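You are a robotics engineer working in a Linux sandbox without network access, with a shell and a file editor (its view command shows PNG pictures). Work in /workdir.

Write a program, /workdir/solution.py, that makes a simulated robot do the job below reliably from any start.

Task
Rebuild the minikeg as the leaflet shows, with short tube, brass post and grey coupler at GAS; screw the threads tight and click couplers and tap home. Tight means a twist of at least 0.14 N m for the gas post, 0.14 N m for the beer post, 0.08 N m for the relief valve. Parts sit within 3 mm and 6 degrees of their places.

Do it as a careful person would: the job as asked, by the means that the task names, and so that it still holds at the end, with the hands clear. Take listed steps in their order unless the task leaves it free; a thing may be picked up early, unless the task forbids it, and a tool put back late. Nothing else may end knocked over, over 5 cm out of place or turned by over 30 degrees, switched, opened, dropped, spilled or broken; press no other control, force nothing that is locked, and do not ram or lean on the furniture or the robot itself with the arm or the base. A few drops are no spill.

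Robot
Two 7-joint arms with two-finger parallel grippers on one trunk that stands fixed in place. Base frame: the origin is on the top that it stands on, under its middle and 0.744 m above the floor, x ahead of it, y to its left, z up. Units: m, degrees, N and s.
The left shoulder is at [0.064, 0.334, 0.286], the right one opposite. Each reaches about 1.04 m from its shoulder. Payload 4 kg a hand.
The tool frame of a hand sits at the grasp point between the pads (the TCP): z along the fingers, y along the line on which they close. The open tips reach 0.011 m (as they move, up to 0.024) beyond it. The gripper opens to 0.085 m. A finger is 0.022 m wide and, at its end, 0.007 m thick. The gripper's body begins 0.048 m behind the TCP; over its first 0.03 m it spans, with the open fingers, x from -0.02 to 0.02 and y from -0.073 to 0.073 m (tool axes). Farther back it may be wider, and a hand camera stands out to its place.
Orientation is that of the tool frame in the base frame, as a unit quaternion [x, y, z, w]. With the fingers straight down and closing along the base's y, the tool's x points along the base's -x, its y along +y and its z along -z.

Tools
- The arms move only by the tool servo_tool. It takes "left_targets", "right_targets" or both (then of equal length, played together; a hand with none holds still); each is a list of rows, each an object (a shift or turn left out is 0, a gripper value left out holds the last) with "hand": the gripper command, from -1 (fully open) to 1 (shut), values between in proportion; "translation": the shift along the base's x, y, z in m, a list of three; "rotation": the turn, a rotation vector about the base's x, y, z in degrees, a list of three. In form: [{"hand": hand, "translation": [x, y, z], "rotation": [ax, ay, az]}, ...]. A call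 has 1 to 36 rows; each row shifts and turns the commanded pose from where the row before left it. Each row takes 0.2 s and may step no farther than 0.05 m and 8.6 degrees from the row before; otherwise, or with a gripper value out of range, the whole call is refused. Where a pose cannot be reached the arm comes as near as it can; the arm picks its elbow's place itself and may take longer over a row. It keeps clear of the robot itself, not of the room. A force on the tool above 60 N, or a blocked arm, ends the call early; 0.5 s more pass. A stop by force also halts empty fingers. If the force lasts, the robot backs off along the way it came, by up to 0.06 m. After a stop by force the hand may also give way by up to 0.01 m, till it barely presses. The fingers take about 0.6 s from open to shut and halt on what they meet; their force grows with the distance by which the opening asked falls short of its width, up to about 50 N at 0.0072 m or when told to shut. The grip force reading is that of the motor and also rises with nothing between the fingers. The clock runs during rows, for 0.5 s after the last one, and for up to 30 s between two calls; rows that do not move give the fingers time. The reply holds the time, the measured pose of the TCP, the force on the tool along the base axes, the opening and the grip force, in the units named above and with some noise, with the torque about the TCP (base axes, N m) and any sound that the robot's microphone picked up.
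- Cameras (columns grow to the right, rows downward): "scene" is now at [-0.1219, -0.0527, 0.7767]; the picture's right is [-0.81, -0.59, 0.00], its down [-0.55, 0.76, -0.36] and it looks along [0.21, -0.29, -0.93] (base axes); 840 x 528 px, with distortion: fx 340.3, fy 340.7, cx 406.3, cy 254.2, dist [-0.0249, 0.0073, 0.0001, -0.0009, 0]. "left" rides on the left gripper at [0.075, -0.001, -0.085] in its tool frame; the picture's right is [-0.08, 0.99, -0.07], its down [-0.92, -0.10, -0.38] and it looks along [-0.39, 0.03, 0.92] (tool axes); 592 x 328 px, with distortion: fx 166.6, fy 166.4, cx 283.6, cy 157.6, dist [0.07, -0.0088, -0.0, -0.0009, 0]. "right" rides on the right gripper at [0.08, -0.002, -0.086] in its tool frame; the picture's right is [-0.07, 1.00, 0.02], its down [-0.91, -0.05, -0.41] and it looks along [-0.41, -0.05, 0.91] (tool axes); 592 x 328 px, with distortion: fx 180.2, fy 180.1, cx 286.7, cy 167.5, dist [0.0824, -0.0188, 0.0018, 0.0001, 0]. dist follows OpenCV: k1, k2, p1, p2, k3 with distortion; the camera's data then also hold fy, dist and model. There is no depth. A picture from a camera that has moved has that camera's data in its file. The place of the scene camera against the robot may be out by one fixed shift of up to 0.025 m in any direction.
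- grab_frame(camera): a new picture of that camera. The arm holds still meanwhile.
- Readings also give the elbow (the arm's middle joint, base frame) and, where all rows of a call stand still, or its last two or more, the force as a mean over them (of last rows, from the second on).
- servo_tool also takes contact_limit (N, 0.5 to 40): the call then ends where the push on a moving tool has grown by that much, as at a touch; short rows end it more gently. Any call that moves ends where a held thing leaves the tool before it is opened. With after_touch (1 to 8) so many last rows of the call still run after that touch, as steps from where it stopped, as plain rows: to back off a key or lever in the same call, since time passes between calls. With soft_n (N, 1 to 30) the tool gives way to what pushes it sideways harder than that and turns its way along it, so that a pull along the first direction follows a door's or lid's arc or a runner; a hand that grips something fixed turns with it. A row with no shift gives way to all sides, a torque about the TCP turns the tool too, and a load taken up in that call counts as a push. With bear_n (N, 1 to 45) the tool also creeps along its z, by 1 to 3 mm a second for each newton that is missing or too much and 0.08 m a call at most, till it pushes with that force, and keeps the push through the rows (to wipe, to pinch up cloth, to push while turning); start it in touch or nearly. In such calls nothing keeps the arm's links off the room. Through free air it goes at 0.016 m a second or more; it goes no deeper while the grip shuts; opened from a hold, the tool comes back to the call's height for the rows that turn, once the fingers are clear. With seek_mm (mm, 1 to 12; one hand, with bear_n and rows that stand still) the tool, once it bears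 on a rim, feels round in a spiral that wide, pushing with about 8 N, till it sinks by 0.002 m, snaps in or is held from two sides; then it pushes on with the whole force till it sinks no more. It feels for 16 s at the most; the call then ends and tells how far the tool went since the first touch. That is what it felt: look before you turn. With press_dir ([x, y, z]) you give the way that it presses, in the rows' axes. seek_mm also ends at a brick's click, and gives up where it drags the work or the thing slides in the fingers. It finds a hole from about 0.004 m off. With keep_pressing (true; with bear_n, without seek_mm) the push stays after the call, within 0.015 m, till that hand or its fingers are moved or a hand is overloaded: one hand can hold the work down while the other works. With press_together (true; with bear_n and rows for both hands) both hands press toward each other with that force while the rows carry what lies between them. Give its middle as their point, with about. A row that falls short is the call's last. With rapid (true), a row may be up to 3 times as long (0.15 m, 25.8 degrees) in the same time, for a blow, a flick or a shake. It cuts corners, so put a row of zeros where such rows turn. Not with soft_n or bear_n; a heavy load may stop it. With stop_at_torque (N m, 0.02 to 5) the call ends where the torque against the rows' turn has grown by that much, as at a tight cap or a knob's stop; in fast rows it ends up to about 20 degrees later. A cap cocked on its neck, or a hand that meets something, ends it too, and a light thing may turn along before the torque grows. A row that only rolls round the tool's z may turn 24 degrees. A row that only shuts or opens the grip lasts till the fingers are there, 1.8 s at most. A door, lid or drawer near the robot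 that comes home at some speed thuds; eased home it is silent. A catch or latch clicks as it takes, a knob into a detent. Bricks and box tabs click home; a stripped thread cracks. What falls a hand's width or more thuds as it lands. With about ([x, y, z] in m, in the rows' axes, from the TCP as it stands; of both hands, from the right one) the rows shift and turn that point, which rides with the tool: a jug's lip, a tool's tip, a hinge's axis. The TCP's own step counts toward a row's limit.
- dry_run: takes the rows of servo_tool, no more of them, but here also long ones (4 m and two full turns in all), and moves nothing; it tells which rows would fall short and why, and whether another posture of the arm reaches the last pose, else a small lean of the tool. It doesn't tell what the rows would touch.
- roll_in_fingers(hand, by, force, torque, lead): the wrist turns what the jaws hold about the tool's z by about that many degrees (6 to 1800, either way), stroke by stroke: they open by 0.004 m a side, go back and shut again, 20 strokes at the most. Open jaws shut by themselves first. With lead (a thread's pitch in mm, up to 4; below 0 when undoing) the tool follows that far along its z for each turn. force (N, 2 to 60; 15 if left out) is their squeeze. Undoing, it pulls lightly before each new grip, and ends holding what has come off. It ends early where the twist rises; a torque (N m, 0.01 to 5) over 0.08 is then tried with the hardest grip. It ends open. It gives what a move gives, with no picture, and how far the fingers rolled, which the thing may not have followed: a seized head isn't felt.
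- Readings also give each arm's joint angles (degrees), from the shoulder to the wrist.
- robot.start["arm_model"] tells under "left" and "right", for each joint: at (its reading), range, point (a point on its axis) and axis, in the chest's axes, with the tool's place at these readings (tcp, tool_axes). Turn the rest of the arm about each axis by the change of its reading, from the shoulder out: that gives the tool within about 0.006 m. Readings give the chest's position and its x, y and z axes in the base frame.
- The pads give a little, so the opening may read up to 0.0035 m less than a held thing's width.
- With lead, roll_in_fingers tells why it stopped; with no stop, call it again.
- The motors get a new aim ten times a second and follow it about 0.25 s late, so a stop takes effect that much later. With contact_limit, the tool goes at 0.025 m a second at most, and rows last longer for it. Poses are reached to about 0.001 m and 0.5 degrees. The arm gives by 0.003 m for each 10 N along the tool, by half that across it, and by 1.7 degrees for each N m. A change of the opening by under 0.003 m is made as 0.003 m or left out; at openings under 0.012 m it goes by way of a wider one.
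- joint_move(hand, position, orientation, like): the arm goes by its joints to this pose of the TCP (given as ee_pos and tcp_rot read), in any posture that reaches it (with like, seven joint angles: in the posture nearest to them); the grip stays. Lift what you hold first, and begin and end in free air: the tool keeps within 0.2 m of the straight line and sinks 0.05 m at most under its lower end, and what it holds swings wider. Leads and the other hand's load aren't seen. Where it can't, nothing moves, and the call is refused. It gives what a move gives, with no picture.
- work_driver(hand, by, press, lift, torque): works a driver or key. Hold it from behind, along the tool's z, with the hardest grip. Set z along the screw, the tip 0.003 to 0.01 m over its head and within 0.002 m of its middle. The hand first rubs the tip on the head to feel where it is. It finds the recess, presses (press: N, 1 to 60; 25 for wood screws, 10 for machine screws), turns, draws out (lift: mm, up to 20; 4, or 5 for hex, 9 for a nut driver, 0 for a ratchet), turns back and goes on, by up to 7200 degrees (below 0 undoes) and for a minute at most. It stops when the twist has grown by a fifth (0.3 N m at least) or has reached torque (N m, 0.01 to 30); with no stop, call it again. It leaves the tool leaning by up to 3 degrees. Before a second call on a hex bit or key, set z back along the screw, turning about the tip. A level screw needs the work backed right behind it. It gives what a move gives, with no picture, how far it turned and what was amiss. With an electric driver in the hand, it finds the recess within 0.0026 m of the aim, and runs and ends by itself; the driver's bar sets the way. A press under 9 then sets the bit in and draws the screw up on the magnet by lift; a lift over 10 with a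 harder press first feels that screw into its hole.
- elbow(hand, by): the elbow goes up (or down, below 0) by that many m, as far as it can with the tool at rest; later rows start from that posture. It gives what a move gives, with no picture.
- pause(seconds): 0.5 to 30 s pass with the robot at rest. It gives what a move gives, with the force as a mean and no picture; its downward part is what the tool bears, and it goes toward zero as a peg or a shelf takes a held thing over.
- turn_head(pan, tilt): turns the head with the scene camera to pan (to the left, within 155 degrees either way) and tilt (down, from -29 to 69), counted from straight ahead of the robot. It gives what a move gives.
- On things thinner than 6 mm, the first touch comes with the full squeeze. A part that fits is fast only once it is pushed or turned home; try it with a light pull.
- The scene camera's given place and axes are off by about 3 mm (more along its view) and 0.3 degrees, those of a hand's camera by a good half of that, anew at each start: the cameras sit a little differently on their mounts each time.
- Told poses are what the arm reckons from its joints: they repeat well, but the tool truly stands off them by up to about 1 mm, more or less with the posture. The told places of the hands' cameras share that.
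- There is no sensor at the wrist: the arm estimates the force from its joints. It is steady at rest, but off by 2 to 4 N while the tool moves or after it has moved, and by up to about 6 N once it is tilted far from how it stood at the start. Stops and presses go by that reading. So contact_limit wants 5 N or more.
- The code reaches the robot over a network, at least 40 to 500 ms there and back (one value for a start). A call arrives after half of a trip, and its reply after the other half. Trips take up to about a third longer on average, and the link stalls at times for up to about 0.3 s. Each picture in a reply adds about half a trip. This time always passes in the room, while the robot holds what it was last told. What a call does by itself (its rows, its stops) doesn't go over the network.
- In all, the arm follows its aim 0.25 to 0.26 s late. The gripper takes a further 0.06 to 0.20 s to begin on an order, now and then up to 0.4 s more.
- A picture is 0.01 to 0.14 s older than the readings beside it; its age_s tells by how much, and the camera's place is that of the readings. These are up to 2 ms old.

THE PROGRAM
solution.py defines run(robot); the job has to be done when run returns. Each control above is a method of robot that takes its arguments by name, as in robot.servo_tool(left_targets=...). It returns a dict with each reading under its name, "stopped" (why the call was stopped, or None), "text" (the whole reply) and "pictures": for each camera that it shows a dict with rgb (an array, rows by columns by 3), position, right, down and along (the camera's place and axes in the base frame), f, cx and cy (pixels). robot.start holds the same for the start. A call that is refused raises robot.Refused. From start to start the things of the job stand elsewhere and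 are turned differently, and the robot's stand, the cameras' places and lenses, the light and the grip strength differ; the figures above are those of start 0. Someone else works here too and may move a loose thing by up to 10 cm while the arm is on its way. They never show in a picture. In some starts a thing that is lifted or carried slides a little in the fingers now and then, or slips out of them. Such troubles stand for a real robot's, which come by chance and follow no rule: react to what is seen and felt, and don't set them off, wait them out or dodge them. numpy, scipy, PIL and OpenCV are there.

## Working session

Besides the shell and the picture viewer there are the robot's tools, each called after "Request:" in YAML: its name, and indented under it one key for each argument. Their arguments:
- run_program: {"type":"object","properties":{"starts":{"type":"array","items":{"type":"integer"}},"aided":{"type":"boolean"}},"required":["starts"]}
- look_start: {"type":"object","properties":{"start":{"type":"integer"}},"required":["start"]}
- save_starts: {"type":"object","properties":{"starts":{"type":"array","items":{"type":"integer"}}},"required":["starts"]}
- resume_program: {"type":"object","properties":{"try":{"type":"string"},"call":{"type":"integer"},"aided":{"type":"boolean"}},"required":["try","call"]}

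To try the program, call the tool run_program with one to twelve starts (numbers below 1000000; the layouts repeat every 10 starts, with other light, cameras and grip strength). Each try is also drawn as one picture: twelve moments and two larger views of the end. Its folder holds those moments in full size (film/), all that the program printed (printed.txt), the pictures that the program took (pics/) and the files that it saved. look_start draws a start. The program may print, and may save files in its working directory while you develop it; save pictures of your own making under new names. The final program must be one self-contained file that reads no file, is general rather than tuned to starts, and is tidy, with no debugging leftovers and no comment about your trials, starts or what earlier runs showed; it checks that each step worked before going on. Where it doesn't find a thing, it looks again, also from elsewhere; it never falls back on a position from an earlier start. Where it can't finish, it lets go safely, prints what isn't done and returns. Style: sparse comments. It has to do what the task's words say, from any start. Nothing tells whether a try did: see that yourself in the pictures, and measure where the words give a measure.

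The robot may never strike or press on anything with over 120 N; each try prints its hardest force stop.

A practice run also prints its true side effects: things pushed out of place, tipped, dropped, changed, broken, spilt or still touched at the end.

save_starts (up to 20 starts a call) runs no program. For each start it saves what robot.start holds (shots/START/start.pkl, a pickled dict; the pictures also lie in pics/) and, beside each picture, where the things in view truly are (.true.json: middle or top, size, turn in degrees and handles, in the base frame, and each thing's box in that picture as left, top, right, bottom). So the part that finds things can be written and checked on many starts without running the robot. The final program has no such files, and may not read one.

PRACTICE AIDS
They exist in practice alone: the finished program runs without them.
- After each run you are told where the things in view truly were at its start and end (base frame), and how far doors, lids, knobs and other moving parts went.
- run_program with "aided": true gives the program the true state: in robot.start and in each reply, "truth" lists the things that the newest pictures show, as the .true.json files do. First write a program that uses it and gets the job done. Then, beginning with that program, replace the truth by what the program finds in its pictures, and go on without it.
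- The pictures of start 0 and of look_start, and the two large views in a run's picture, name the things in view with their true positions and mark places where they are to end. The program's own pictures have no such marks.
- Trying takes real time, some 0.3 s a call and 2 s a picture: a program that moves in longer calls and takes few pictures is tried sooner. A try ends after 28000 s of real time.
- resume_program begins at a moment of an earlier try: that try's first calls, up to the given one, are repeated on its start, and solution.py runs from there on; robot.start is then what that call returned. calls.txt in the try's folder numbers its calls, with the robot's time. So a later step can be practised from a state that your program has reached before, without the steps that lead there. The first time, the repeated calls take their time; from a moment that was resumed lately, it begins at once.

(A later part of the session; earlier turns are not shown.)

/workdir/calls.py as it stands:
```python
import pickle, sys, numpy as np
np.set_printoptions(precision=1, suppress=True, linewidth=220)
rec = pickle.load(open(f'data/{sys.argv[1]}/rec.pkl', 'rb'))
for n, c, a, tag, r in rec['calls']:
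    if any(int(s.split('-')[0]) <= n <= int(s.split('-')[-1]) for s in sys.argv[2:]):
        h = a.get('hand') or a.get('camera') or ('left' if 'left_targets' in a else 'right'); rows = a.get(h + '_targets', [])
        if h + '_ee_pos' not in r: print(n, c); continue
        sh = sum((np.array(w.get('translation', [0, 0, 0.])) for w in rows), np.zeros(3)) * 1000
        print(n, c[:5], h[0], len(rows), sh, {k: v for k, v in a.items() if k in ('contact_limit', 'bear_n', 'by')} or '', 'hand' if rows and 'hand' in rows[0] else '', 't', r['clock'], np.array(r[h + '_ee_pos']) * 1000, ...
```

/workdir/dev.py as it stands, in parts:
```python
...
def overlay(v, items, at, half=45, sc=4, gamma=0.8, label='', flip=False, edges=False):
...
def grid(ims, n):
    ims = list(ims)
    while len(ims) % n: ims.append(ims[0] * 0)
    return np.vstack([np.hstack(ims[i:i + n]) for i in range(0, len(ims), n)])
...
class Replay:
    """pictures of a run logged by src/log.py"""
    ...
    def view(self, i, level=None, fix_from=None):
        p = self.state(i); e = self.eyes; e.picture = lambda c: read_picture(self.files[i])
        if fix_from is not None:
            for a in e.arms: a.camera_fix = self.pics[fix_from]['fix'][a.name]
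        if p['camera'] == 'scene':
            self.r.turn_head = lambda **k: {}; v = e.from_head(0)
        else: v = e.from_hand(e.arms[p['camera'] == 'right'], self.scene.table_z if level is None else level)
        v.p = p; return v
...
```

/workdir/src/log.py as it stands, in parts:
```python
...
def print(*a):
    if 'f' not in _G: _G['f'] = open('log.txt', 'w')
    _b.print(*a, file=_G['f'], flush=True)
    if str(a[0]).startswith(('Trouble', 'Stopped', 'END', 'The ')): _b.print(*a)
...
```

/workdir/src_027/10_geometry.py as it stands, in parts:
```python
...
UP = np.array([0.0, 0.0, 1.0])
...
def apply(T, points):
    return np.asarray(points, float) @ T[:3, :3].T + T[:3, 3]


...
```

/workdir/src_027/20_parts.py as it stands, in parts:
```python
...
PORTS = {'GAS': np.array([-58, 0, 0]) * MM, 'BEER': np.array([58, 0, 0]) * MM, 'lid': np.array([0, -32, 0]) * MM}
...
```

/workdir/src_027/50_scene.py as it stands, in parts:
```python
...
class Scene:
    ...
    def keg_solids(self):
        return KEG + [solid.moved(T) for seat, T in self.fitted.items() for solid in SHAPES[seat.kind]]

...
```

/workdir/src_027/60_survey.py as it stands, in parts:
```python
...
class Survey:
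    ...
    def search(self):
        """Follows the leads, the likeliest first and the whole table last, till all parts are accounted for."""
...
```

```bash
cd /workdir && cat dev.py | head -90
```

```text
import glob, pickle, sys, os
for _f in sorted(glob.glob('/workdir/src/[1-8][0-9]_*.py')):
    exec(compile(open(_f).read(), _f, 'exec'))
def tool_of(r, h):
    T = pose(r[h + '_ee_pos']); T[:3, :3] = Rotation.from_quat(r[h + '_tcp_rot']).as_matrix(); return T
def load0(f, h):
    d = pickle.load(open(f, 'rb')); v = View(d, tool_of(d['read'], h) if h != 'scene' else None); v.d = d; return v
def overlay(v, items, at, half=45, sc=4, gamma=0.8, label='', flip=False, edges=False):
    u = v.project(np.array(at)); s = -sc if flip else sc
    M = np.array([[s, 0, sc * half - s * u[0]], [0, s, sc * half - s * u[1]]], float)
    src = v.rgb[:, :, ::-1]
    if edges:
        e = v.tensor[..., 0] + v.tensor[..., 2]; src = np.repeat((255 * e / (e + 12))[..., None], 3, 2)
    im = cv2.warpAffine(np.ascontiguousarray(src), M, (int(2 * half * sc),) * 2, flags=cv2.INTER_CUBIC)
    im = (255 * np.clip(im / 255., 0, 1) ** gamma).astype(np.uint8)
    for solids, T in items:
        _, uv, n, w, outer = v.edges_of(solids, T)
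        ok = sample(v.usable, uv) > 0.9
        for p, o, k in zip(uv @ M[:, :2].T + M[:, 2], outer, ok):
            x, y = np.round(p).astype(int)
            if 0 <= x < im.shape[1] - 1 and 0 <= y < im.shape[0] - 1: im[y:y + 1, x:x + 1] = ((0, 255, 0) if o else (255, 255, 0)) if k else (0, 0, 255)
    cv2.putText(im, label, (3, 14), 0, 0.45, (0, 255, 255), 1)
    return im
def grid(ims, n):
    ims = list(ims)
    while len(ims) % n: ims.append(ims[0] * 0)
    return np.vstack([np.hstack(ims[i:i + n]) for i in range(0, len(ims), n)])
import json
from PIL import Image
def sets(tag): return sorted(glob.glob(f'/workdir/data/{tag}_start*'), key=lambda s: int(s.split('start')[-1]))
CAMFIX = pickle.load(open('/workdir/camfix.pkl', 'rb'))
def picture_files(run):
    return [f for f in sorted(glob.glob(run + '/pics/*.png'), key=lambda f: int(os.path.basename(f).split('_')[0])) if not os.path.basename(f).startswith('000_')]
def read_picture(f):
    d = json.load(open(f[:-4] + '.json')); d['rgb'] = np.array(Image.open(f).convert('RGB')); return d
def load_set(run, want=lambda p: True, fixed=True):
    rec = pickle.load(open(run + '/rec.pkl', 'rb')); out = []
    files = picture_files(run); assert len(files) == len(rec['pics']), (len(files), len(rec['pics']))
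    for f, p in zip(files, rec['pics']):
        if not want(p): continue
        h = p['camera']; d = read_picture(f)
        v = View(d, tool_of(p['read'], h) if h != 'scene' else None); v.cam, v.tag, v.read, v.truth, v.file, v.d = h, p['tag'], p['read'], p['truth'], f, d
        v.opening = p['read'].get(h + '_gripper_width'); out.append(v)
        if h != 'scene' and fixed:
            v.T = v.tool @ CAMFIX[run[-2:], h] @ inverse(v.tool) @ v.T
            v.mask(finger_boxes(v.tool, v.opening), 0)
    return out, list(rec['truth'].values())
KIND = {'short dip tube': 'short tube', 'long dip tube': 'long tube', 'keg tap': 'tap'}
np.set_printoptions(precision=2, suppress=True, linewidth=170)
def closeups(run):
    V, truth = load_set(run, lambda p: '[' in p['tag'])
    z = [t for t in truth if t['name'] == 'party minikeg'][0]['foot_top_z'][0]
    for t in truth:
        W = [v for v in V if v.tag == t['name'] + str(t['centre'])]
        if W: yield KIND.get(t['name'], t['name']), t, W, z

class FakeRobot:
    Refused = RuntimeError
def fake(run):
    rec = pickle.load(open(run + '/rec.pkl', 'rb')); r = FakeRobot(); r.start = rec['start']; link = Link(r)
    return link, [Arm(link, 'left'), Arm(link, 'right')]
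def layout_truth(run):
    n = int(run.split('start')[-1]) % 10
    return list(pickle.load(open(glob.glob(f'/workdir/runs/00[67]_start2{n}')[0] + '/rec.pkl', 'rb'))['truth'].values())
class Sim(FakeRobot):
    """kinematic stand-in with dummy pictures"""
    def joint_move(self, hand, position, orientation, like):
        self.t += np.abs(np.array(like) - self.link.readings[hand + '_joint angles']).max() / 17 + 1
        return {'stopped': None, hand + '_ee_pos': position, hand + '_tcp_rot': orientation, hand + '_joint angles': like}
    def grab_frame(self, camera):
        p = dict(self.start['pictures'][camera]); self.t += 0.5; self.n += 1
        if camera != 'scene':
            M = tool_of(self.link.readings, camera) @ inverse(tool_of(self.start, camera))
            p['position'] = apply(M, p['position'])
            for k in ('right', 'down', 'along'): p[k] = M[:3, :3] @ p[k]
        return {'pictures': {camera: p}, 'stopped': None}
def sim(run):
    rec = pickle.load(open(run + '/rec.pkl', 'rb')); r = Sim(); r.start = rec['start']; link = r.link = Link(r); r.t = r.n = 0
    arms = [Arm(link, 'left'), Arm(link, 'right')]; scene = Scene(); planner = Planner(arms, scene); eyes = Eyes(link, arms, planner)
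    if 'scene' in rec: scene.table_z, scene.table, scene.leaflet, scene.keg = rec['scene']
    return r, eyes, rec

def load_new(run, want=lambda p: True):
    """views of an e5 data set, masked as the program would; and the scene"""
    r, eyes, rec = sim(run); files = picture_files(run); assert len(files) == len(rec['pics']); out = []
    for a in eyes.arms: a.camera_fix = rec['fix'][a.name]
    for f, p in zip(files, rec['pics']):
        if p['camera'] == 'scene' or not want(p): continue
        eyes.link.readings.update(p['read']); eyes.picture = lambda c: read_picture(f)
        v = eyes.from_hand(eyes.arms[p['camera'] == 'right'], eyes.scene.table_z); v.tag, v.truth, v.file = p['tag'], p['truth'], f; out.append(v)
```

```bash
cd /workdir && cat src/30_vision.py
```

```text
# ---------------------------------------------------------------- pictures

BINS = 12


def sample(image, uv):
    count = uv.size // 2
    flat = np.zeros(((count // 1024 + 1) * 1024, 2), np.float32)
    flat[:count] = uv.reshape(-1, 2)
    values = cv2.remap(image, flat.reshape(-1, 1024, 2), None, cv2.INTER_LINEAR)
    return values.reshape(len(flat), -1)[:count].reshape(uv.shape[:-1] + image.shape[2:])


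def blur(image, sigma):
    return cv2.GaussianBlur(image, (0, 0), sigma)


class View:
    """A picture with its camera, its colour edges and the solids known to hide parts of it."""

    def __init__(self, picture, tool=None):
        u, _, vt = np.linalg.svd(np.column_stack([picture['right'], picture['down'], picture['along']]))
        self.T = pose(picture['position'])
        self.T[:3, :3] = u @ vt
        self.tool = tool
        self.focal = np.array([picture['f'], picture.get('fy', picture['f'])], float)
        self.centre = np.array([picture['cx'], picture['cy']], float)
        self.dist = np.array(picture.get('dist', np.zeros(5)), float)
        self.rgb = np.asarray(picture['rgb'], np.float32)[..., :3]
        self.size = np.array(self.rgb.shape[1::-1])
        self.usable = np.zeros(self.rgb.shape[:2], np.float32)
        self.usable[3:-3, 3:-3] = 1
        self.widest = np.linalg.norm(self.undistort(np.array([[0, 0], [1, 0], [0, 1], [1, 1]]) * self.size), axis=1).max()
        self.tensor = self.edge_tensor()

    @property
    def eye(self):
        return self.T[:3, 3]

    def edge_tensor(self):
        """Per pixel, the xx, xy and yy energy of sharp colour edges in units of the picture's grain."""
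        mix = np.array([[1, 1, 1], [1, -1, 0], [1, 1, -2]], np.float32) / np.sqrt([[3], [2], [6]], dtype=np.float32)
        image = self.rgb @ mix.T
        level = np.sqrt(blur(image[..., 0], 5) + 25)[..., None]

        def slopes(sigma):
            smooth = blur(image, sigma)
            return [cv2.Sobel(smooth, cv2.CV_32F, *d, ksize=1) / level for d in ((1, 0), (0, 1))]
        (gx, gy), (wx, wy) = slopes(0.9), slopes(3.0)
        grain = np.median(np.hypot(gx - wx, gy - wy).reshape(-1, 3), axis=0)
        grain = np.hypot(grain, np.array([0.11, 0.04, 0.04], np.float32))
        gx, gy, wx, wy = gx / grain, gy / grain, wx / grain, wy / grain
        tensor = np.stack([(gx * gx).sum(2), (gx * gy).sum(2), (gy * gy).sum(2)], -1)
        broad = np.sqrt((wx * wx + wy * wy).sum(2) / (tensor[..., 0] + tensor[..., 2] + 1e-6))
        return tensor * (np.clip(1.1 - broad, 0, 0.7) ** 2 / 0.49)[..., None]

    def undistort(self, uv):
        K = np.array([[self.focal[0], 0, self.centre[0]], [0, self.focal[1], self.centre[1]], [0, 0, 1]])
        uv = np.asarray(uv, float).reshape(-1, 1, 2)
        return cv2.undistortPointsIter(uv, K, self.dist, None, None, (3, 40, 1e-6)).reshape(-1, 2)

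    def rays(self, uv):
        flat = self.undistort(uv)
        return unit(np.column_stack([flat, np.ones(len(flat))]) @ self.T[:3, :3].T)

    def at_height(self, uv, z):
        rays = self.rays(uv)
        return self.eye + rays * (z - self.eye[2]) / np.minimum(rays[:, 2:], -1e-3)

    def project(self, points):
        local = (np.asarray(points, float) - self.eye) @ self.T[:3, :3]
        depth = np.maximum(local[..., 2], np.hypot(local[..., 0], local[..., 1]) / (1.15 * self.widest) + 1e-9)
        x, y = local[..., 0] / depth, local[..., 1] / depth
        k1, k2, p1, p2, k3 = self.dist
        r2 = x * x + y * y
        gain = 1 + r2 * (k1 + r2 * (k2 + r2 * k3))
        bent = np.stack([x * gain + 2 * p1 * x * y + p2 * (r2 + 2 * x * x),
                         y * gain + 2 * p2 * x * y + p1 * (r2 + 2 * y * y)], -1)
        return np.where((depth > local[..., 2])[..., None], -1e3, bent * self.focal + self.centre)

    def mask(self, obstacles, level):
        """Marks as unusable the pixels in which one of the obstacles hides that level."""
        columns, rows = -(-self.size // 4)
        far = self.at_height(np.stack(np.meshgrid(np.arange(columns), np.arange(rows)), -1) * 4 + 1.5, level)
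        hidden = np.any([o.hides(self.eye, far) for o in obstacles] + [np.zeros(len(far))], axis=0).reshape(rows, columns).astype(np.float32)
        self.usable[cv2.resize(hidden, None, fx=4, fy=4)[:self.size[1], :self.size[0]] > 0.2] = 0

    def erase(self, solids, T):
        """Marks as unusable the edges of a known body."""
        for uv in self.edges_of(solids, T, 1.0)[1]:
            cv2.circle(self.usable, np.round(uv).astype(int).tolist(), 2, 0, -1)

    def shows(self, points, within=np.inf):
        """Whether each point is in plain sight, and no farther off than that."""
        return (sample(self.usable, self.project(points)) > 0.9) & (np.linalg.norm(points - self.eye, axis=-1) < within)

    def scale(self, point):
        """Pixels a metre at this point."""
        return self.focal[0] / max((point - self.eye) @ self.T[:3, 2], 0.02)

    def edges_of(self, solids, T, step=2.0):
        """A body's outline in this picture: points on the body, pixels, normals, weights, outer or not."""
        scale = self.scale(apply(T, solids[0].middle))
        points, directions, weights, outer = outline(solids, apply(inverse(T), self.eye), step / scale)
        uv = self.project(apply(T, points))
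        along = self.project(apply(T, points + 1e-5 * directions)) - uv
        normals = unit(along[:, ::-1] * [1, -1] + 1e-12)
        return points, uv, normals, weights * scale * np.where(outer, 1, 0.6), outer

    def strength(self, uv, normals):
        """Strength of the edges at these pixels that run across the normals."""
        xx, xy, yy = np.moveaxis(sample(self.tensor, uv), -1, 0)
        nx, ny = normals[..., 0], normals[..., 1]
        return np.sqrt(np.maximum((xx - yy) * (nx * nx - ny * ny) + 4 * xy * nx * ny, 0))

    @cached_property
    def evidence(self):
        """For each of BINS directions of the normal, how much each pixel speaks for an edge (below zero: against)."""
        grid = np.stack(np.meshgrid(*map(np.arange, self.size)), -1).astype(np.float32)
        xx, xy, yy = np.moveaxis(self.tensor, -1, 0)
        maps = []
        for angle in np.arange(BINS) * np.pi / BINS:
            energy = np.maximum((xx - yy) * np.cos(2 * angle) + 2 * xy * np.sin(2 * angle), 0).astype(np.float32)
            normal = np.float32([np.cos(angle), np.sin(angle)])
            beside = np.maximum(*(cv2.remap(energy, grid + s * normal, None, cv2.INTER_LINEAR) for s in (-1, 1)))
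            ridge = (energy >= beside) * energy / (energy + 12)
            maps.append(np.minimum(3.2 * blur(ridge, 1.2), 1) - 1.2 * blur(ridge, 5) - 0.2)
        return np.array(maps, np.float16)

    def votes(self, uv, normals):
        """The evidence for edges at these pixels."""
        u, v = (np.clip(uv[..., i] + 0.5, 0, self.size[i] - 1).astype(int) for i in (0, 1))
        direction = np.round(np.arctan2(normals[..., 1], normals[..., 0]) * BINS / np.pi).astype(int) % BINS
        pixel = v * self.size[0] + u
        return self.evidence.take(direction * self.usable.size + pixel) * self.usable.take(pixel)

    def nearest_edges(self, uv, normals, reach):
        """Offset along each normal to the likeliest edge, and how sure that edge is (0 to 1)."""
        offsets = np.arange(-np.ceil(reach) - 0.5, np.ceil(reach) + 0.6, 0.5)
        profile = self.strength(uv[:, None] + offsets[:, None] * normals[:, None], normals[:, None])
        before, peak, after = profile[:, :-2], profile[:, 1:-1], profile[:, 2:]
        where = offsets[1:-1] + 0.25 * (after - before) / np.maximum(2 * peak - before - after, 1e-6)
        sure = np.where((peak > before) & (peak >= after), peak ** 2 / (peak ** 2 + 12), 0)
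        best = (sure * np.exp(-(np.clip(where, -99, 99) / reach) ** 2)).argmax(1)[:, None]
        sure = np.take_along_axis(sure, best, 1)[:, 0]
        return np.where(sure > 0, np.take_along_axis(where, best, 1)[:, 0], 0), sure


def refine(sights, spread, reaches=(4, 3, 2, 1.5, 1.2)):
    """Fits x to the edges, held near zero by its spread. A sight is a view, a body's solids and its pose as a function of x."""
    spread = np.asarray(spread, float)
    x = np.zeros(len(spread))
    for reach in reaches:
        rows, misses, trust = [], [], []
        for view, solids, place in sights:
            points, uv, normals, weights, _ = view.edges_of(solids, place(x))
            offset, sure = view.nearest_edges(uv, normals, reach)
            moved = view.project([apply(place(x + dx), points) for dx in np.diag(spread * 1e-3)]) - uv
            rows.append(1e3 * (moved * normals).sum(-1).T)
            misses.append(offset)
            trust.append(sure * weights * (sample(view.usable, uv) > 0.9))
        J, miss, trust = np.vstack(rows), np.concatenate(misses), np.concatenate(trust)
        step = np.zeros(len(x))
        for width in (reach, reach / 2, reach / 3):
            w = 0.5 * trust / (1 + ((miss - J @ step) / width) ** 2)
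            step = np.linalg.solve(J.T * w @ J + np.eye(len(x)), J.T * w @ miss - x / spread)
        x = x + step * spread
    return x


def support(views, solids, T):
    """Share of a body's visible outline that lies on edges, and the visible length in pixels."""
    gained = total = 0.0
    for view in views:
        _, uv, normals, weights, _ = view.edges_of(solids, T)
        offset, sure = view.nearest_edges(uv, normals, 1.5)
        weights = weights * (sample(view.usable, uv) > 0.9)
        gained += weights @ (sure * np.exp(-(offset / 1.2) ** 2))
        total += weights.sum()
    return gained / (total + 1e-9), total


def best_shift(views, solids, T, shifts):
    """The best of some small shifts of a body, with its vote."""
    total = np.zeros(len(shifts))
    for view in views:
        points, uv, normals, weights, _ = view.edges_of(solids, T, 3.0)
        points = apply(T, np.vstack([solids[0].middle, points]))
        rates = (view.project(points + MM * np.eye(3)[:, None]) - view.project(points)) / MM
        moved = view.project(points[0] + shifts) - view.project(points[0])
        total += view.votes(uv + moved[:, None] + np.tensordot(shifts, rates[:, 1:] - rates[:, :1], 1), normals) @ weights
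    return total.max(), pose(shifts[total.argmax()]) @ T


def disc(radius, step):
    """Level shifts that fill a circle."""
    line = np.arange(-(radius // step), radius // step + 1) * step
    shifts = np.stack(np.meshgrid(line, line, [0.0]), -1).reshape(-1, 3)
    return shifts[np.linalg.norm(shifts, axis=1) <= radius]


def colour(views, solids, T, paint):
    """Median colour of what the views show of a body's solids of that paint."""
    seen = [np.zeros((0, 3))]
    for view in views:
        eye = apply(inverse(T), view.eye)
        for solid in solids:
            if solid.paint == paint:
                points = solid.middle + (solid.corners - solid.middle) * np.array([0.3, 0.55, 0.8])[:, None, None]
                points = points.reshape(-1, 3)
                first = np.argmin([s.crossing(eye, points) for s in solids], axis=0) == solids.index(solid)
                uv = view.project(apply(T, points[first]))
                seen.append(sample(view.rgb, uv)[sample(view.usable, uv) > 0.9])
    seen = np.vstack(seen)
    return np.median(seen, axis=0) if len(seen) else np.full(3, 128.0)
```

```bash
cd /workdir && sed -n '/^class Replay/,$p' dev.py
```

```text
class Replay:
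    """pictures of a run logged by src/log.py"""
    def __init__(self, run):
        self.run = run; self.r, self.eyes, self.rec = sim(run); self.scene = self.eyes.scene; self.files = picture_files(run); self.pics = self.rec['pics'][:len(self.files)]
    def state(self, i):
        p, sc, e = self.pics[i], self.scene, self.eyes
        e.link.readings.update(p['read']); sc.table_z, sc.table, sc.leaflet, sc.keg = p['scene']; sc.blocks = [Obstacle(*b) for b in p['blocks']]
        sc.loose = [Part(*q) for q in p['loose']]; sc.fitted = {STEPS[q[0] if len(q) == 2 else k]: q[1] if len(q) == 2 else inverse(sc.keg) @ q[1] for k, q in enumerate(p['fitted'])}
        for a in e.arms: a.camera_fix = p['fix'][a.name]; a.load = p['load'][a.name] and Grip(**p['load'][a.name])
        return p
    def view(self, i, level=None, fix_from=None):
        p = self.state(i); e = self.eyes; e.picture = lambda c: read_picture(self.files[i])
        if fix_from is not None:
            for a in e.arms: a.camera_fix = self.pics[fix_from]['fix'][a.name]
        if p['camera'] == 'scene':
            self.r.turn_head = lambda **k: {}; v = e.from_head(0)
        else: v = e.from_hand(e.arms[p['camera'] == 'right'], self.scene.table_z if level is None else level)
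        v.p = p; return v
    def find(self, tag): return [i for i, p in enumerate(self.pics) if p['tag'].endswith(tag)]
```

```bash
cd /workdir && cat > t47.py <<'EOF'
from dev import *
ims = []
for s, idx in (('85', [48, 49]), ('86', [52]), ('87', [55, 56, 57]), ('88', [48]), ('89', [48])):
    R = Replay('data/028_start' + s)
    for i in idx:
        v = R.view(i); v = R.view(i, R.scene.table_z + 0.151); sc = R.scene
        ims.append(overlay(v, [(sc.keg_solids(), sc.keg)], apply(sc.keg, PORTS['lid'] + 0.16 * UP), half=80, sc=2.5, label=f'{s} {i} ' + v.p['tag'][-12:]))
cv2.imwrite('v/t47.png', grid(ims, 4))
EOF
python3 t47.py
```

```text
(no output)
```

View /workdir/v/t47.png

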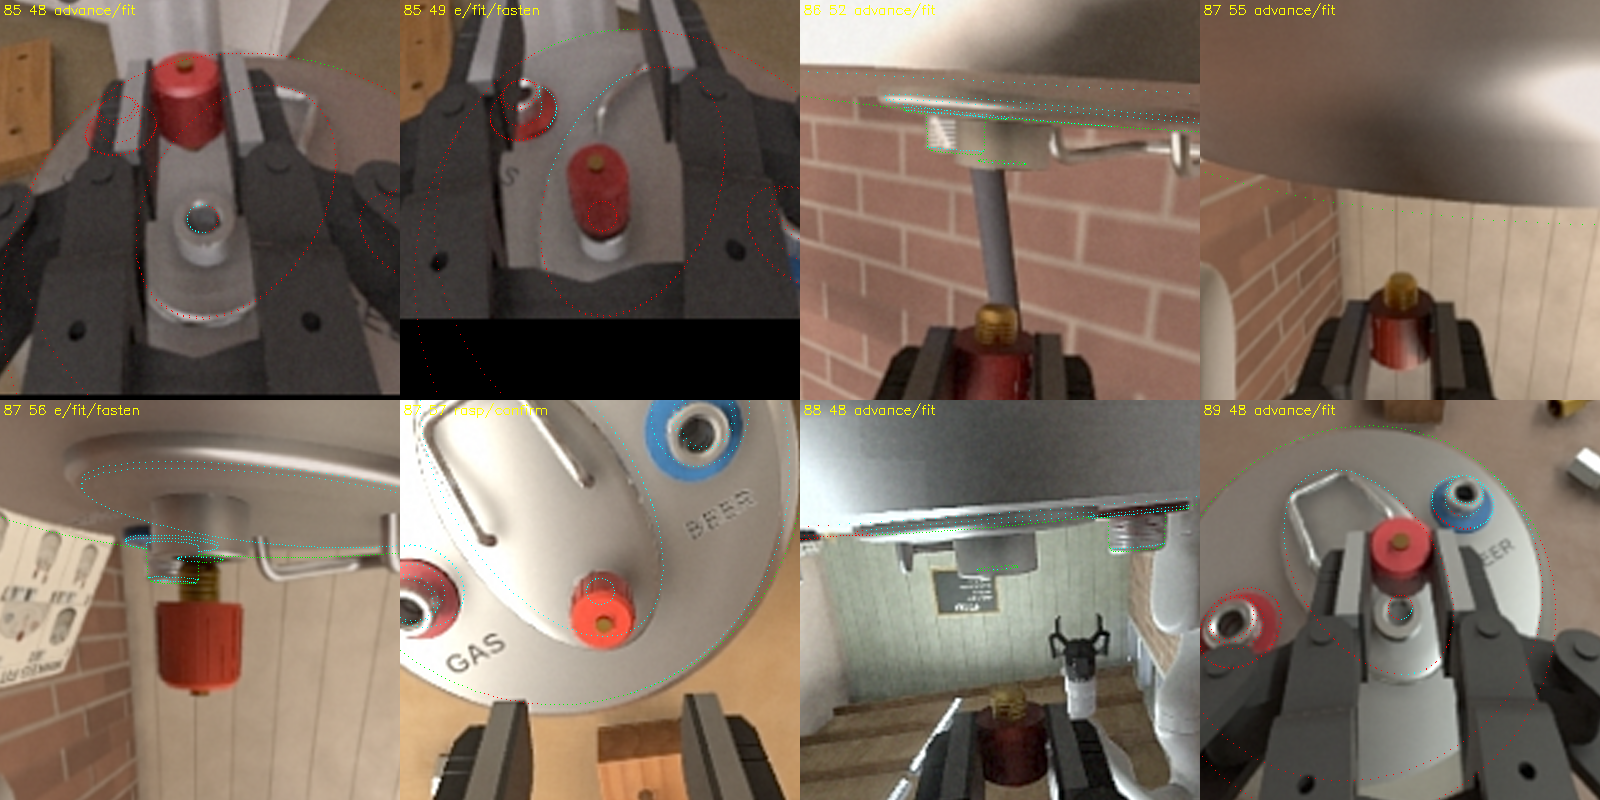

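```bash
cd /workdir && for f in data/02[0-8]_start*/log.txt; do echo -n "$(echo $f | cut -d/ -f2) "; awk '/^advance.*relief/{c=1} /advance.*short tube/{exit} c>0' $f | grep "lower " | sed 's/ *lower //; s/ F .*//; s/foot//' | tr '\n' ';' | tr -s ' ' | cut -c1-150; echo; done; python3 calls.py data/028_start85 186-193 2>&1 | cut -c1-220; python3 calls.py data/028_start89 172-179 | cut -c1-220
```

```text
020_start40 False [ -0.1 -32.7 150.2];True [ -0.1 -32.7 150.2];

020_start43 
020_start44 False [ -0.5 -32.5 150. ];True [ -0.5 -32.5 150. ];

020_start46 False [ -0.2 -32.5 149.9];True [ -0.1 -32.5 149.9];

023_start43 False [ 0.2 -32.4 149.7];True [ 0.1 -32.3 149.7];

023_start44 False [ 0.2 -32. 150.1];True [ 0.2 -32. 150.1];

024_start41 False [ -0.2 -32. 150. ];True [ -0.2 -32. 150. ];

024_start45 False [ -0.1 -32.2 150.1];True [ -0.1 -32.2 150. ];

024_start47 False [ -0.2 -32.3 149.8];True [ -0.2 -32.3 149.8];

024_start48 False [ 0.4 -32.2 149.8];True [ 0.4 -32.2 149.8];

024_start49 False [ -0.7 -32.4 149.9];True [ -0.7 -32.5 149.9];

024_start53 False [ -0. -32.2 150.1];True [ -0. -32.2 150.1];

025_start60 
025_start61 False [ 0.1 -32.1 150. ];True [ 0.1 -32.1 150. ];

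025_start62 
025_start63 
025_start64 False [ -0.3 -31.8 150.2];True [ -0.3 -31.8 150.2];

025_start65 False [ -0.1 -32.5 149.4];True [ -0.2 -32.6 149.4];

025_start66 
025_start67 False [ 0.5 -32.7 150.3];True [ 0.5 -32.7 150.3];

025_start68 
025_start69 
026_start70 False [ -0.3 -32.4 150.4];True [ -0.3 -32.4 150.4];

026_start72 False [ -0.1 -32.7 149.8];True [ -0. -32.7 149.8];

026_start73 
026_start76 False [ -0.1 -32. 149.9];True [ -0.1 -32. 149.9];

026_start79 
027_start80 
027_start81 False [ 0.2 -32. 150.3];True [ -0.1 -32.3 148.7];

027_start82 False [ -0.6 -32. 148.9];True [ -0.6 -32. 148.9];

027_start83 False [ -0.5 -32.3 150.1];True [ -0.5 -32.3 150.1];

027_start84 False [ 0.7 -32. 149.9];True [ 0.7 -32. 149.9];

028_start85 False [ -0.1 -32. 149.7];False [ 0.2 -32. 148.6];

028_start86 
028_start87 True [ 0.6 -31.7 151.4];True [ 0.6 -31.6 151.4];

028_start88 False [ -0.4 -31.9 150.1];True [ -0.6 -32.3 148.3];

028_start89 False [ -0.3 -31.9 149.8];False [ 0.1 -32.6 147.5];

Traceback (most recent call last):
  File "/workdir/calls.py", line 3, in <module>
    rec = pickle.load(open(f'data/{sys.argv[1]}/rec.pkl', 'rb'))
                      ~~~~^^^^^^^^^^^^^^^^^^^^^^^^^^^^^^^^^^^^^
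FileNotFoundError: [Errno 2] No such file or directory: 'data/data/028_start85/rec.pkl'Traceback (most recent call last):
  File "/workdir/calls.py", line 3, in <module>
    rec = pickle.load(open(f'data/{sys.argv[1]}/rec.pkl', 'rb'))
                      ~~~~^^^^^^^^^^^^^^^^^^^^^^^^^^^^^^^^^^^^^
FileNotFoundError: [Errno 2] No such file or directory: 'data/data/028_start89/rec.pkl'
```

```bash
cd /workdir && python3 calls.py 028_start85 187-193 2>&1 | cut -c1-220; python3 calls.py 028_start85 200-206 2>&1 | cut -c1-220; echo; python3 calls.py 028_start89 173-179 | cut -c1-220;  python3 calls.py 028_start89 185-190 | cut -c1-220; echo; python3 calls.py 028_start87 211-219 | cut -c1-220; python3 calls.py 028_start87 231-237 | cut -c1-220; awk '/^advance.*relief/{c=1} /advance.*short tube/{exit} c>0' data/028_start88/log.txt | grep -v "examine\|busy" | tail -22 | cut -c1-160
```

```text
187 servo l 1 [ 0.  0. -2.]   t 464.9 [ 267.8 -200.8  169.9] F [0.7 1.4 1. ] Tq [ 6.  6. 16.] w 20.2  
188 servo l 1 [ 0.  0. -2.]   t 465.9 [ 268.  -201.1  167.8] F [0.5 0.9 0.6] Tq [ 9.  8. 18.] w 20.2  
189 servo l 1 [ 0.  0. -2.]   t 466.9 [ 268.1 -200.7  166.4] F [1.3 1.  0.1] Tq [-4. 20.  8.] w 20.2  
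190 servo l 1 [ 0.   0.  -0.1]   t 467.9 [ 268.2 -200.6  165.9] F [1.2 1.2 0.7] Tq [ 3. 12.  9.] w 20.2  
191 servo l 1 [ 0.   0.  -1.8]   t 468.9 [ 268.2 -200.3  164.8] F [1.3 1.  2.7] Tq [ -2.  21. -10.] w 20.2  
192 servo l 1 [0. 0. 0.]  hand t 470.1 [ 268.  -200.3  163.5] F [ 0.8 -0.1  0.4] Tq [-9. 17. -3.] w 34.6  
193 servo l 4 [ 0.  0. 70.]   t 471.8 [ 267.8 -200.2  234.5] F [ 1.5 -0.1  0.3] Tq [ 2. 12. -6.] w 34.6  
200 servo l 1 [ 0.1 -1.1 -0. ]   t 483.4 [ 252.3 -209.7  254.5] F [ 0.5  0.9 -0.1] Tq [-24.   7.  -3.] w 34.6  
201 servo l 12 [  0.   0. -70.] {'contact_limit': 10}  t 487.0 [ 252.7 -209.6  184.6] F [-0.1  0.9  2.3] Tq [-12.   7.   4.] w 34.6  
202 servo l 1 [0. 0. 0.]  hand t 488.3 [ 252.6 -209.6  184.5] F [-0.6  0.8  2. ] Tq [-6.  7.  2.] w 20.2  
203 servo l 1 [ 0.  0. -2.]   t 489.3 [ 252.6 -209.6  184.5] F [-0.8  1.8  5.1] Tq [-5.  9.  0.] w 20.2  
204 servo l 2 [0.  0.  1.9]   t 490.5 [ 252.6 -209.6  184.5] F [-0.4  0.8  2.4] Tq [-9.  8.  0.] w 20.2  
205 roll_ l 0 [0. 0. 0.] {'by': 120}  t 498.5 [ 251.7 -207.8  183.7] F [-0.2  0.4  0.1] Tq [-11.  -5.   5.] w 29.5  
206 servo l 15 [ 1.2 -1.6  0. ]   t 502.3 [ 253.5 -209.4  184.8] F [-1.7  1.  -0.1] Tq [-14. -23.  -2.] w 29.5  

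173 servo r 1 [ 0.  0. -2.]   t 426.4 [ 334.8 -314.9  178.6] F [-0.2 -1.8 -1.3] Tq [  1.  10. -33.] w 20.1  
174 servo r 1 [ 0.  0. -2.]   t 427.4 [ 335.  -314.8  176.5] F [-0.6 -1.7 -0.7] Tq [  1.  12. -30.] w 20.1  
175 servo r 1 [ 0.  0. -2.]   t 428.5 [ 334.8 -314.9  174.3] F [-0.4 -1.  -1. ] Tq [  7.  16. -16.] w 20.1  
176 servo r 1 [ 0.   0.  -0.1]   t 429.6 [ 334.8 -314.9  174.5] F [-0.3 -1.  -1.1] Tq [  7.  17. -15.] w 20.1  
177 servo r 1 [ 0.   0.  -1.7]   t 430.6 [ 335.6 -315.   172.2] F [ 2.1 -0.6 -3. ] Tq [  4.  20. -19.] w 20.1  
178 servo r 1 [0. 0. 0.]  hand t 431.9 [ 335.1 -314.7  173.2] F [-0.4 -1.1 -1.9] Tq [  8.  14. -14.] w 34.3  
179 servo r 4 [ 0.  0. 70.]   t 433.5 [ 334.8 -315.4  242.8] F [-0.3 -0.9 -2.1] Tq [ 17.  -7. -25.] w 34.3  
185 servo r 1 [-0.6  1.1 -0. ]   t 442.0 [ 326.6 -297.8  252.3] F [-0.5 -0.5 -0.4] Tq [  5. -32.   6.] w 34.3  
186 servo r 12 [  0.   0. -70.] {'contact_limit': 10}  t 445.6 [ 326.2 -297.2  182.8] F [-0.1 -0.4  0.1] Tq [-8. -8.  6.] w 34.3  
187 servo r 1 [0. 0. 0.]  hand t 447.1 [ 326.5 -297.4  182.7] F [ 0.6  0.8 -1.1] Tq [  2. -21.  -9.] w 20.1  
188 servo r 1 [ 0.  0. -2.]   t 448.1 [ 326.6 -297.3  182.7] F [-1.5 -0.4  4.2] Tq [  0. -16.  -9.] w 20.1  
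189 servo r 2 [0.  0.  2.1]   t 449.4 [ 326.6 -297.3  182.7] F [-0.5 -0.6 -0.7] Tq [ -1. -19. -10.] w 20.1  
190 roll_ r 0 [0. 0. 0.] {'by': 120}  t 457.5 [ 327.2 -297.2  182.1] F [-0.5 -0.7 -0.7] Tq [  3. -11.  -1.] w 29.7  

211 servo r 1 [ 0.   0.  -5.5] {'contact_limit': 10}  t 571.9 [ 248.9 -257.3  172.6] F [-0.5  2.4  0. ] Tq [22.  2. -5.] w 19.2  
212 servo r 1 [ 0.  0. -2.]   t 573.0 [ 248.8 -257.2  171.2] F [-0.9  1.7 -0.2] Tq [22.  4. -5.] w 19.2  
213 servo r 1 [ 0.  0. -2.]   t 574.0 [ 249.  -257.3  169. ] F [-0.6  1.5 -0.2] Tq [19.  7. -6.] w 19.2  
214 servo r 1 [ 0.  0. -2.]   t 575.0 [ 249.  -257.4  166.9] F [-0.7  1.8 -0.4] Tq [17.  8. -4.] w 19.2  
215 servo r 1 [ 0.  0. -2.]   t 576.1 [ 249.  -257.4  166.4] F [-0.3  2.8  3.7] Tq [ 6.  8. -7.] w 19.2  
216 servo r 1 [0.  0.  1.2]   t 577.1 [ 249.  -257.4  166.4] F [-0.2  2.5  2.4] Tq [  5.   9. -10.] w 19.2  
217 servo r 1 [ 0.  0. -2.]   t 578.1 [ 249.  -257.4  166.4] F [-0.2  2.7  5. ] Tq [ 4. 11. -9.] w 19.2  
218 servo r 2 [0. 0. 2.]   t 579.3 [ 249.  -257.5  166.4] F [-0.6  2.4  2.4] Tq [ 5. 10. -5.] w 19.2  
219 servo r 1 [0. 0. 0.]  hand t 581.0 [ 249.  -257.5  166.4] F [-0.5  2.1 -0.5] Tq [12.  7. -7.] w 27.3  
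231 servo l 1 [-0.6  0.   0. ]   t 604.6 [ 243.7 -279.5  253.6] F [1.2 0.7 2. ] Tq [-7. 22.  3.] w 34.5  
232 servo l 12 [  0.   0. -70.] {'contact_limit': 10}  t 608.2 [ 243.6 -278.9  183.6] F [0.7 1.3 3.6] Tq [-17.   3.  13.] w 34.5  
233 servo l 1 [0. 0. 0.]  hand t 609.6 [ 243.7 -278.9  183.5] F [0.3 0.9 3.5] Tq [-16.  -2.  14.] w 20.1  
234 servo l 1 [ 0.  0. -2.]   t 610.7 [ 243.6 -278.9  183.5] F [0.  1.8 6.5] Tq [-13.  -1.  14.] w 20.1  
235 servo l 2 [0.  0.  2.1]   t 611.9 [ 243.6 -278.9  183.5] F [0.2 0.9 4. ] Tq [-15.  -1.  14.] w 20.1  
236 roll_ l 0 [0. 0. 0.] {'by': 120}  t 620.0 [ 243.5 -278.6  183.3] F [1.2 0.4 1.5] Tq [-12.  13.   0.] w 29.1  
237 servo l 16 [ 0.1 -0.4 -0.6]   t 624.0 [ 243.4 -278.1  182.6] F [0.9 0.6 2. ] Tq [-15.   1.  -3.] w 29.1  
      confirm -> moved [-0.2  0.2 -0. ] 
    sag -> 0.8
  fit t=422 n=203 pic=60 
      [206 joint_move] stopped (right hand): the held thing left the tool; the commanded pose is now the measured one
Trouble with the relief valve: it has slipped out of the hand
recover t=430 n=206 pic=60 
  set_down t=431 n=207 pic=60 
advance t=431 n=207 pic=60 relief valve lid
  grasp t=472 n=224 pic=66 relief valve right slant 0 open 34 q [  1.  -2.   0. 134.  -0.  48.  -7.]
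    confirm t=490 n=231 pic=66 
      confirm -> moved [-1.4  0.2 -0. ] 
    sag -> -0.7
  fit t=498 n=237 pic=68 
      sag -> -0.6
      sight_keg True [-0.1 -0.  -0. ] [0. 0. 0.] 0.67 292
        lower False foot [ -0.4 -31.9 150.1] F [0.2 0.9 0.9] n 247
        lower True foot [ -0.6 -32.3 148.3] F [-2.8  1.4  2.2] n 250
      screw t=510 n=250 pic=70 
      [251 roll_in_fingers] fingers rolled: 120.0 | sum 120.0 q7 -129 open 29.2 at [ 279.2 -319.1  180.9] F [ 0.4 -0.1  2.6]
      [273 roll_in_fingers] fingers rolled: 87.0 | stopped: the twist at the wrist rose to the torque asked for | sum 1407.0 q7 -67 open 29.2 at [ 277.6 -319.2 
      sight_keg True [-0.3 -0.2 -0. ] [ 0.   0.  -0.1] 0.75 373
      fasten -> 
```

```bash
cd /workdir && python3 - <<'EOF'
import glob,re,numpy as np
rows=[]
for f in sorted(glob.glob('data/02[3-8]_start*/log.txt')):
    sl=None;kind=None
    for l in open(f):
        m=re.search(r'(pick|grasp) t=\d+ n=\d+ pic=\d+ (.*) (left|right) slant (\d+)',l)
        if m: kind,sl=m[2],int(m[4])
        m=re.search(r'sight_keg (\w+) \[(.*?)\] \[(.*?)\] ([\d.]+) (\d+)',l)
        if m:
            d=np.array(m[2].split(),float); rows.append((f[5:16],kind,sl,m[1],np.linalg.norm(d),float(m[3].split()[2]),float(m[4]),int(m[5])))
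print(len(rows))
a=np.array([r[4:] for r in rows if r[2]==0]); print(np.percentile(np.abs(a),[0,1,5,50,95,99,100],axis=0).round(2))
for r in rows:
    if (r[2] or r[3]=='False' or r[4]>2.2) and r[0][-2:] not in('86','88'): print(*[round(x,2) if isinstance(x,float) else x for x in r])
EOF
```

```text
636
[[0.0000e+00 0.0000e+00 5.0000e-01 1.8700e+02]
 [0.0000e+00 0.0000e+00 5.3000e-01 2.2844e+02]
 [1.0000e-01 0.0000e+00 5.5000e-01 2.6860e+02]
 [4.1000e-01 1.0000e-01 6.3000e-01 4.9350e+02]
 [1.2100e+00 3.0000e-01 7.1000e-01 6.7270e+02]
 [1.6300e+00 5.0000e-01 7.5000e-01 7.3714e+02]
 [2.5200e+00 8.0000e-01 8.6000e-01 8.1800e+02]]
023_start43 short tube 15 True 0.78 0.1 0.63 437
023_start43 short tube 15 True 0.14 0.1 0.65 479
023_start43 poppet 15 True 0.22 -0.1 0.67 388
023_start43 poppet 15 True 0.14 0.1 0.64 427
023_start43 poppet 90 True 1.27 -0.2 0.6 365
023_start43 poppet 90 True 0.2 0.1 0.48 984
023_start43 beer post 60 True 0.22 -0.2 0.6 444
023_start44 short tube 45 True 1.2 -0.1 0.61 124
023_start44 short tube 45 True 0.71 0.1 0.67 205
024_start53 short tube 15 True 1.3 0.1 0.62 462
024_start53 short tube 15 True 0.0 -0.1 0.65 492
024_start53 long tube 68 True 0.95 -0.4 0.53 383
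024_start53 long tube 68 True 1.61 0.0 0.67 508
024_start53 long tube 68 True 0.5 0.3 0.68 481
024_start53 long tube 68 True 0.61 -0.1 0.67 506
024_start53 long tube 68 True 0.76 0.1 0.67 479
024_start53 long tube 68 True 0.32 -0.2 0.66 506
024_start53 long tube 68 True 0.4 0.2 0.67 481
025_start61 beer post 0 True 2.52 -0.4 0.53 392
025_start61 tap 50 True 0.5 -0.1 0.56 451
025_start61 tap 50 True 1.46 -0.0 0.47 300
025_start64 short tube 60 True 1.3 0.0 0.66 119
025_start64 short tube 60 True 0.72 0.1 0.67 174
025_start64 poppet 80 True 1.14 -0.1 0.67 413
025_start64 poppet 80 True 1.46 0.1 0.65 415
025_start64 poppet 80 True 1.58 0.1 0.74 203
025_start64 poppet 80 True 1.2 -0.2 0.59 101
025_start64 poppet 80 True 1.63 -0.1 0.58 334
025_start64 poppet 80 True 0.76 -0.1 0.6 331
025_start64 poppet 80 True 0.1 0.1 0.63 557
025_start64 poppet 90 True 0.73 0.1 0.64 416
025_start64 poppet 90 True 1.4 -0.0 0.67 414
025_start64 poppet 90 True 1.33 0.1 0.64 413
025_start64 poppet 90 True 0.32 -0.1 0.65 416
025_start64 poppet 90 True 1.63 -0.1 0.66 414
025_start64 gas post 60 True 1.56 -0.1 0.64 393
025_start64 gas post 60 True 1.08 0.0 0.67 423
025_start65 poppet 80 False 0.0 0.0 0.34 414
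025_start65 poppet 80 True 1.17 -0.1 0.43 530
025_start65 poppet 80 True 0.36 0.1 0.43 678
025_start65 gas post 60 True 0.41 -0.1 0.52 481
025_start65 gas post 60 True 0.63 0.1 0.58 488
025_start67 poppet 80 True 0.5 0.0 0.63 354
025_start67 poppet 80 True 0.3 0.0 0.64 431
025_start67 poppet 80 True 0.22 -0.2 0.48 702
025_start67 poppet 80 True 0.91 0.3 0.5 785
025_start67 gas post 60 True 1.17 -0.4 0.69 373
025_start67 gas post 60 True 1.3 0.2 0.64 540
025_start67 beer post 60 True 1.06 0.1 0.59 383
025_start67 tap 60 True 2.2 -0.0 0.46 1
025_start67 tap 60 True 2.02 -0.0 0.45 97
025_start68 poppet 80 True 0.45 -0.1 0.62 233
025_start68 poppet 80 True 0.1 -0.1 0.48 124
025_start68 gas post 60 True 0.51 0.2 0.63 361
025_start68 gas post 60 True 0.92 0.6 0.54 568
025_start68 beer post 60 True 0.14 0.0 0.53 628
025_start68 beer post 60 True 0.14 -0.1 0.52 600
025_start68 beer post 60 True 0.1 0.1 0.52 604
025_start68 beer post 60 True 0.22 -0.0 0.52 598
026_start70 short tube 25 True 0.2 -0.2 0.66 467
026_start70 short tube 25 True 0.2 -0.1 0.64 527
026_start70 gas post 60 True 0.54 -0.0 0.68 637
026_start70 gas post 60 True 0.22 0.1 0.57 544
026_start70 beer post 60 True 0.22 -0.2 0.62 501
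026_start70 tap 60 True 0.91 0.1 0.71 189
026_start70 tap 60 True 0.41 0.3 0.66 259
026_start72 poppet 70 True 0.42 0.1 0.62 396
026_start72 poppet 70 True 0.32 -0.0 0.62 543
026_start72 poppet 90 True 1.57 -0.1 0.42 263
026_start72 poppet 90 False 0.0 0.0 0.32 868
026_start72 poppet 90 True 1.04 0.1 0.58 578
026_start72 gas post 60 True 0.78 -0.1 0.64 586
026_start72 gas post 60 True 0.41 -0.1 0.55 439
026_start72 tap 70 True 0.36 -0.1 0.75 122
026_start72 tap 70 True 0.5 -0.0 0.48 144
026_start73 short tube 15 True 0.86 -0.0 0.63 424
026_start73 short tube 15 True 0.1 0.1 0.65 461
026_start73 poppet 15 True 0.58 -0.3 0.53 330
026_start73 poppet 15 True 0.45 0.3 0.53 462
026_start73 poppet 80 False 0.0 0.0 0.17 247
026_start73 poppet 80 True 0.36 -0.0 0.67 501
026_start73 poppet 80 True 1.14 -0.6 0.72 356
026_start73 poppet 80 True 1.41 0.1 0.79 152
026_start73 poppet 80 True 0.99 0.3 0.61 157
026_start73 poppet 80 True 1.1 0.1 0.54 432
026_start73 poppet 80 True 0.36 0.2 0.56 432
026_start73 poppet 80 True 0.76 0.3 0.58 363
026_start73 poppet 80 True 0.45 -0.5 0.65 435
026_start73 poppet 80 True 0.14 -0.0 0.61 487
026_start73 poppet 80 True 0.63 0.1 0.53 509
026_start73 poppet 80 True 0.28 -0.3 0.48 360
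026_start73 poppet 80 True 0.85 0.2 0.65 420
026_start73 poppet 80 True 0.58 0.0 0.61 483
026_start73 poppet 80 True 0.36 0.1 0.53 510
026_start73 poppet 80 True 0.82 -0.3 0.48 360
026_start76 short tube 15 True 0.32 -0.0 0.69 344
026_start76 short tube 15 True 0.1 0.0 0.63 382
026_start76 long tube 68 True 0.42 -0.0 0.67 35
026_start76 long tube 68 True 0.45 -0.0 0.55 215
026_start76 long tube 68 True 0.14 0.0 0.63 475
026_start76 tap 50 True 0.95 -0.1 0.58 696
026_start76 tap 50 True 0.78 0.2 0.6 590
026_start79 poppet 80 True 0.4 0.2 0.61 209
026_start79 poppet 80 True 0.78 -0.1 0.55 123
026_start79 poppet 80 True 0.81 -0.2 0.59 303
026_start79 poppet 80 True 0.41 0.3 0.51 491
027_start83 short tube 15 True 0.73 0.2 0.64 463
027_start83 short tube 15 True 0.3 0.0 0.63 496
027_start83 poppet 15 True 0.61 -0.1 0.7 308
027_start83 poppet 15 True 0.61 -0.1 0.65 347
027_start83 poppet 15 True 0.1 0.0 0.6 507
027_start83 poppet 90 True 1.56 0.2 0.56 236
027_start83 poppet 90 True 2.25 0.7 0.43 1059
027_start83 gas post 30 True 3.83 -0.9 0.55 532
027_start83 gas post 30 True 0.1 -0.1 0.51 548
027_start84 short tube 60 True 1.94 -0.0 0.64 166
027_start84 short tube 60 True 0.1 0.1 0.66 263
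028_start85 relief valve 90 True 0.81 0.0 0.7 31
028_start85 relief valve 90 True 0.32 -0.1 0.52 44
028_start87 relief valve 90 True 5.35 -0.0 0.4 76
028_start87 relief valve 90 False 0.0 0.0 0.27 501
028_start89 relief valve 60 True 2.55 0.2 0.68 137
028_start89 relief valve 60 True 0.81 0.1 0.65 132
028_start89 gas post 60 True 0.2 -0.1 0.65 581
028_start89 gas post 60 True 0.41 0.1 0.59 548
```

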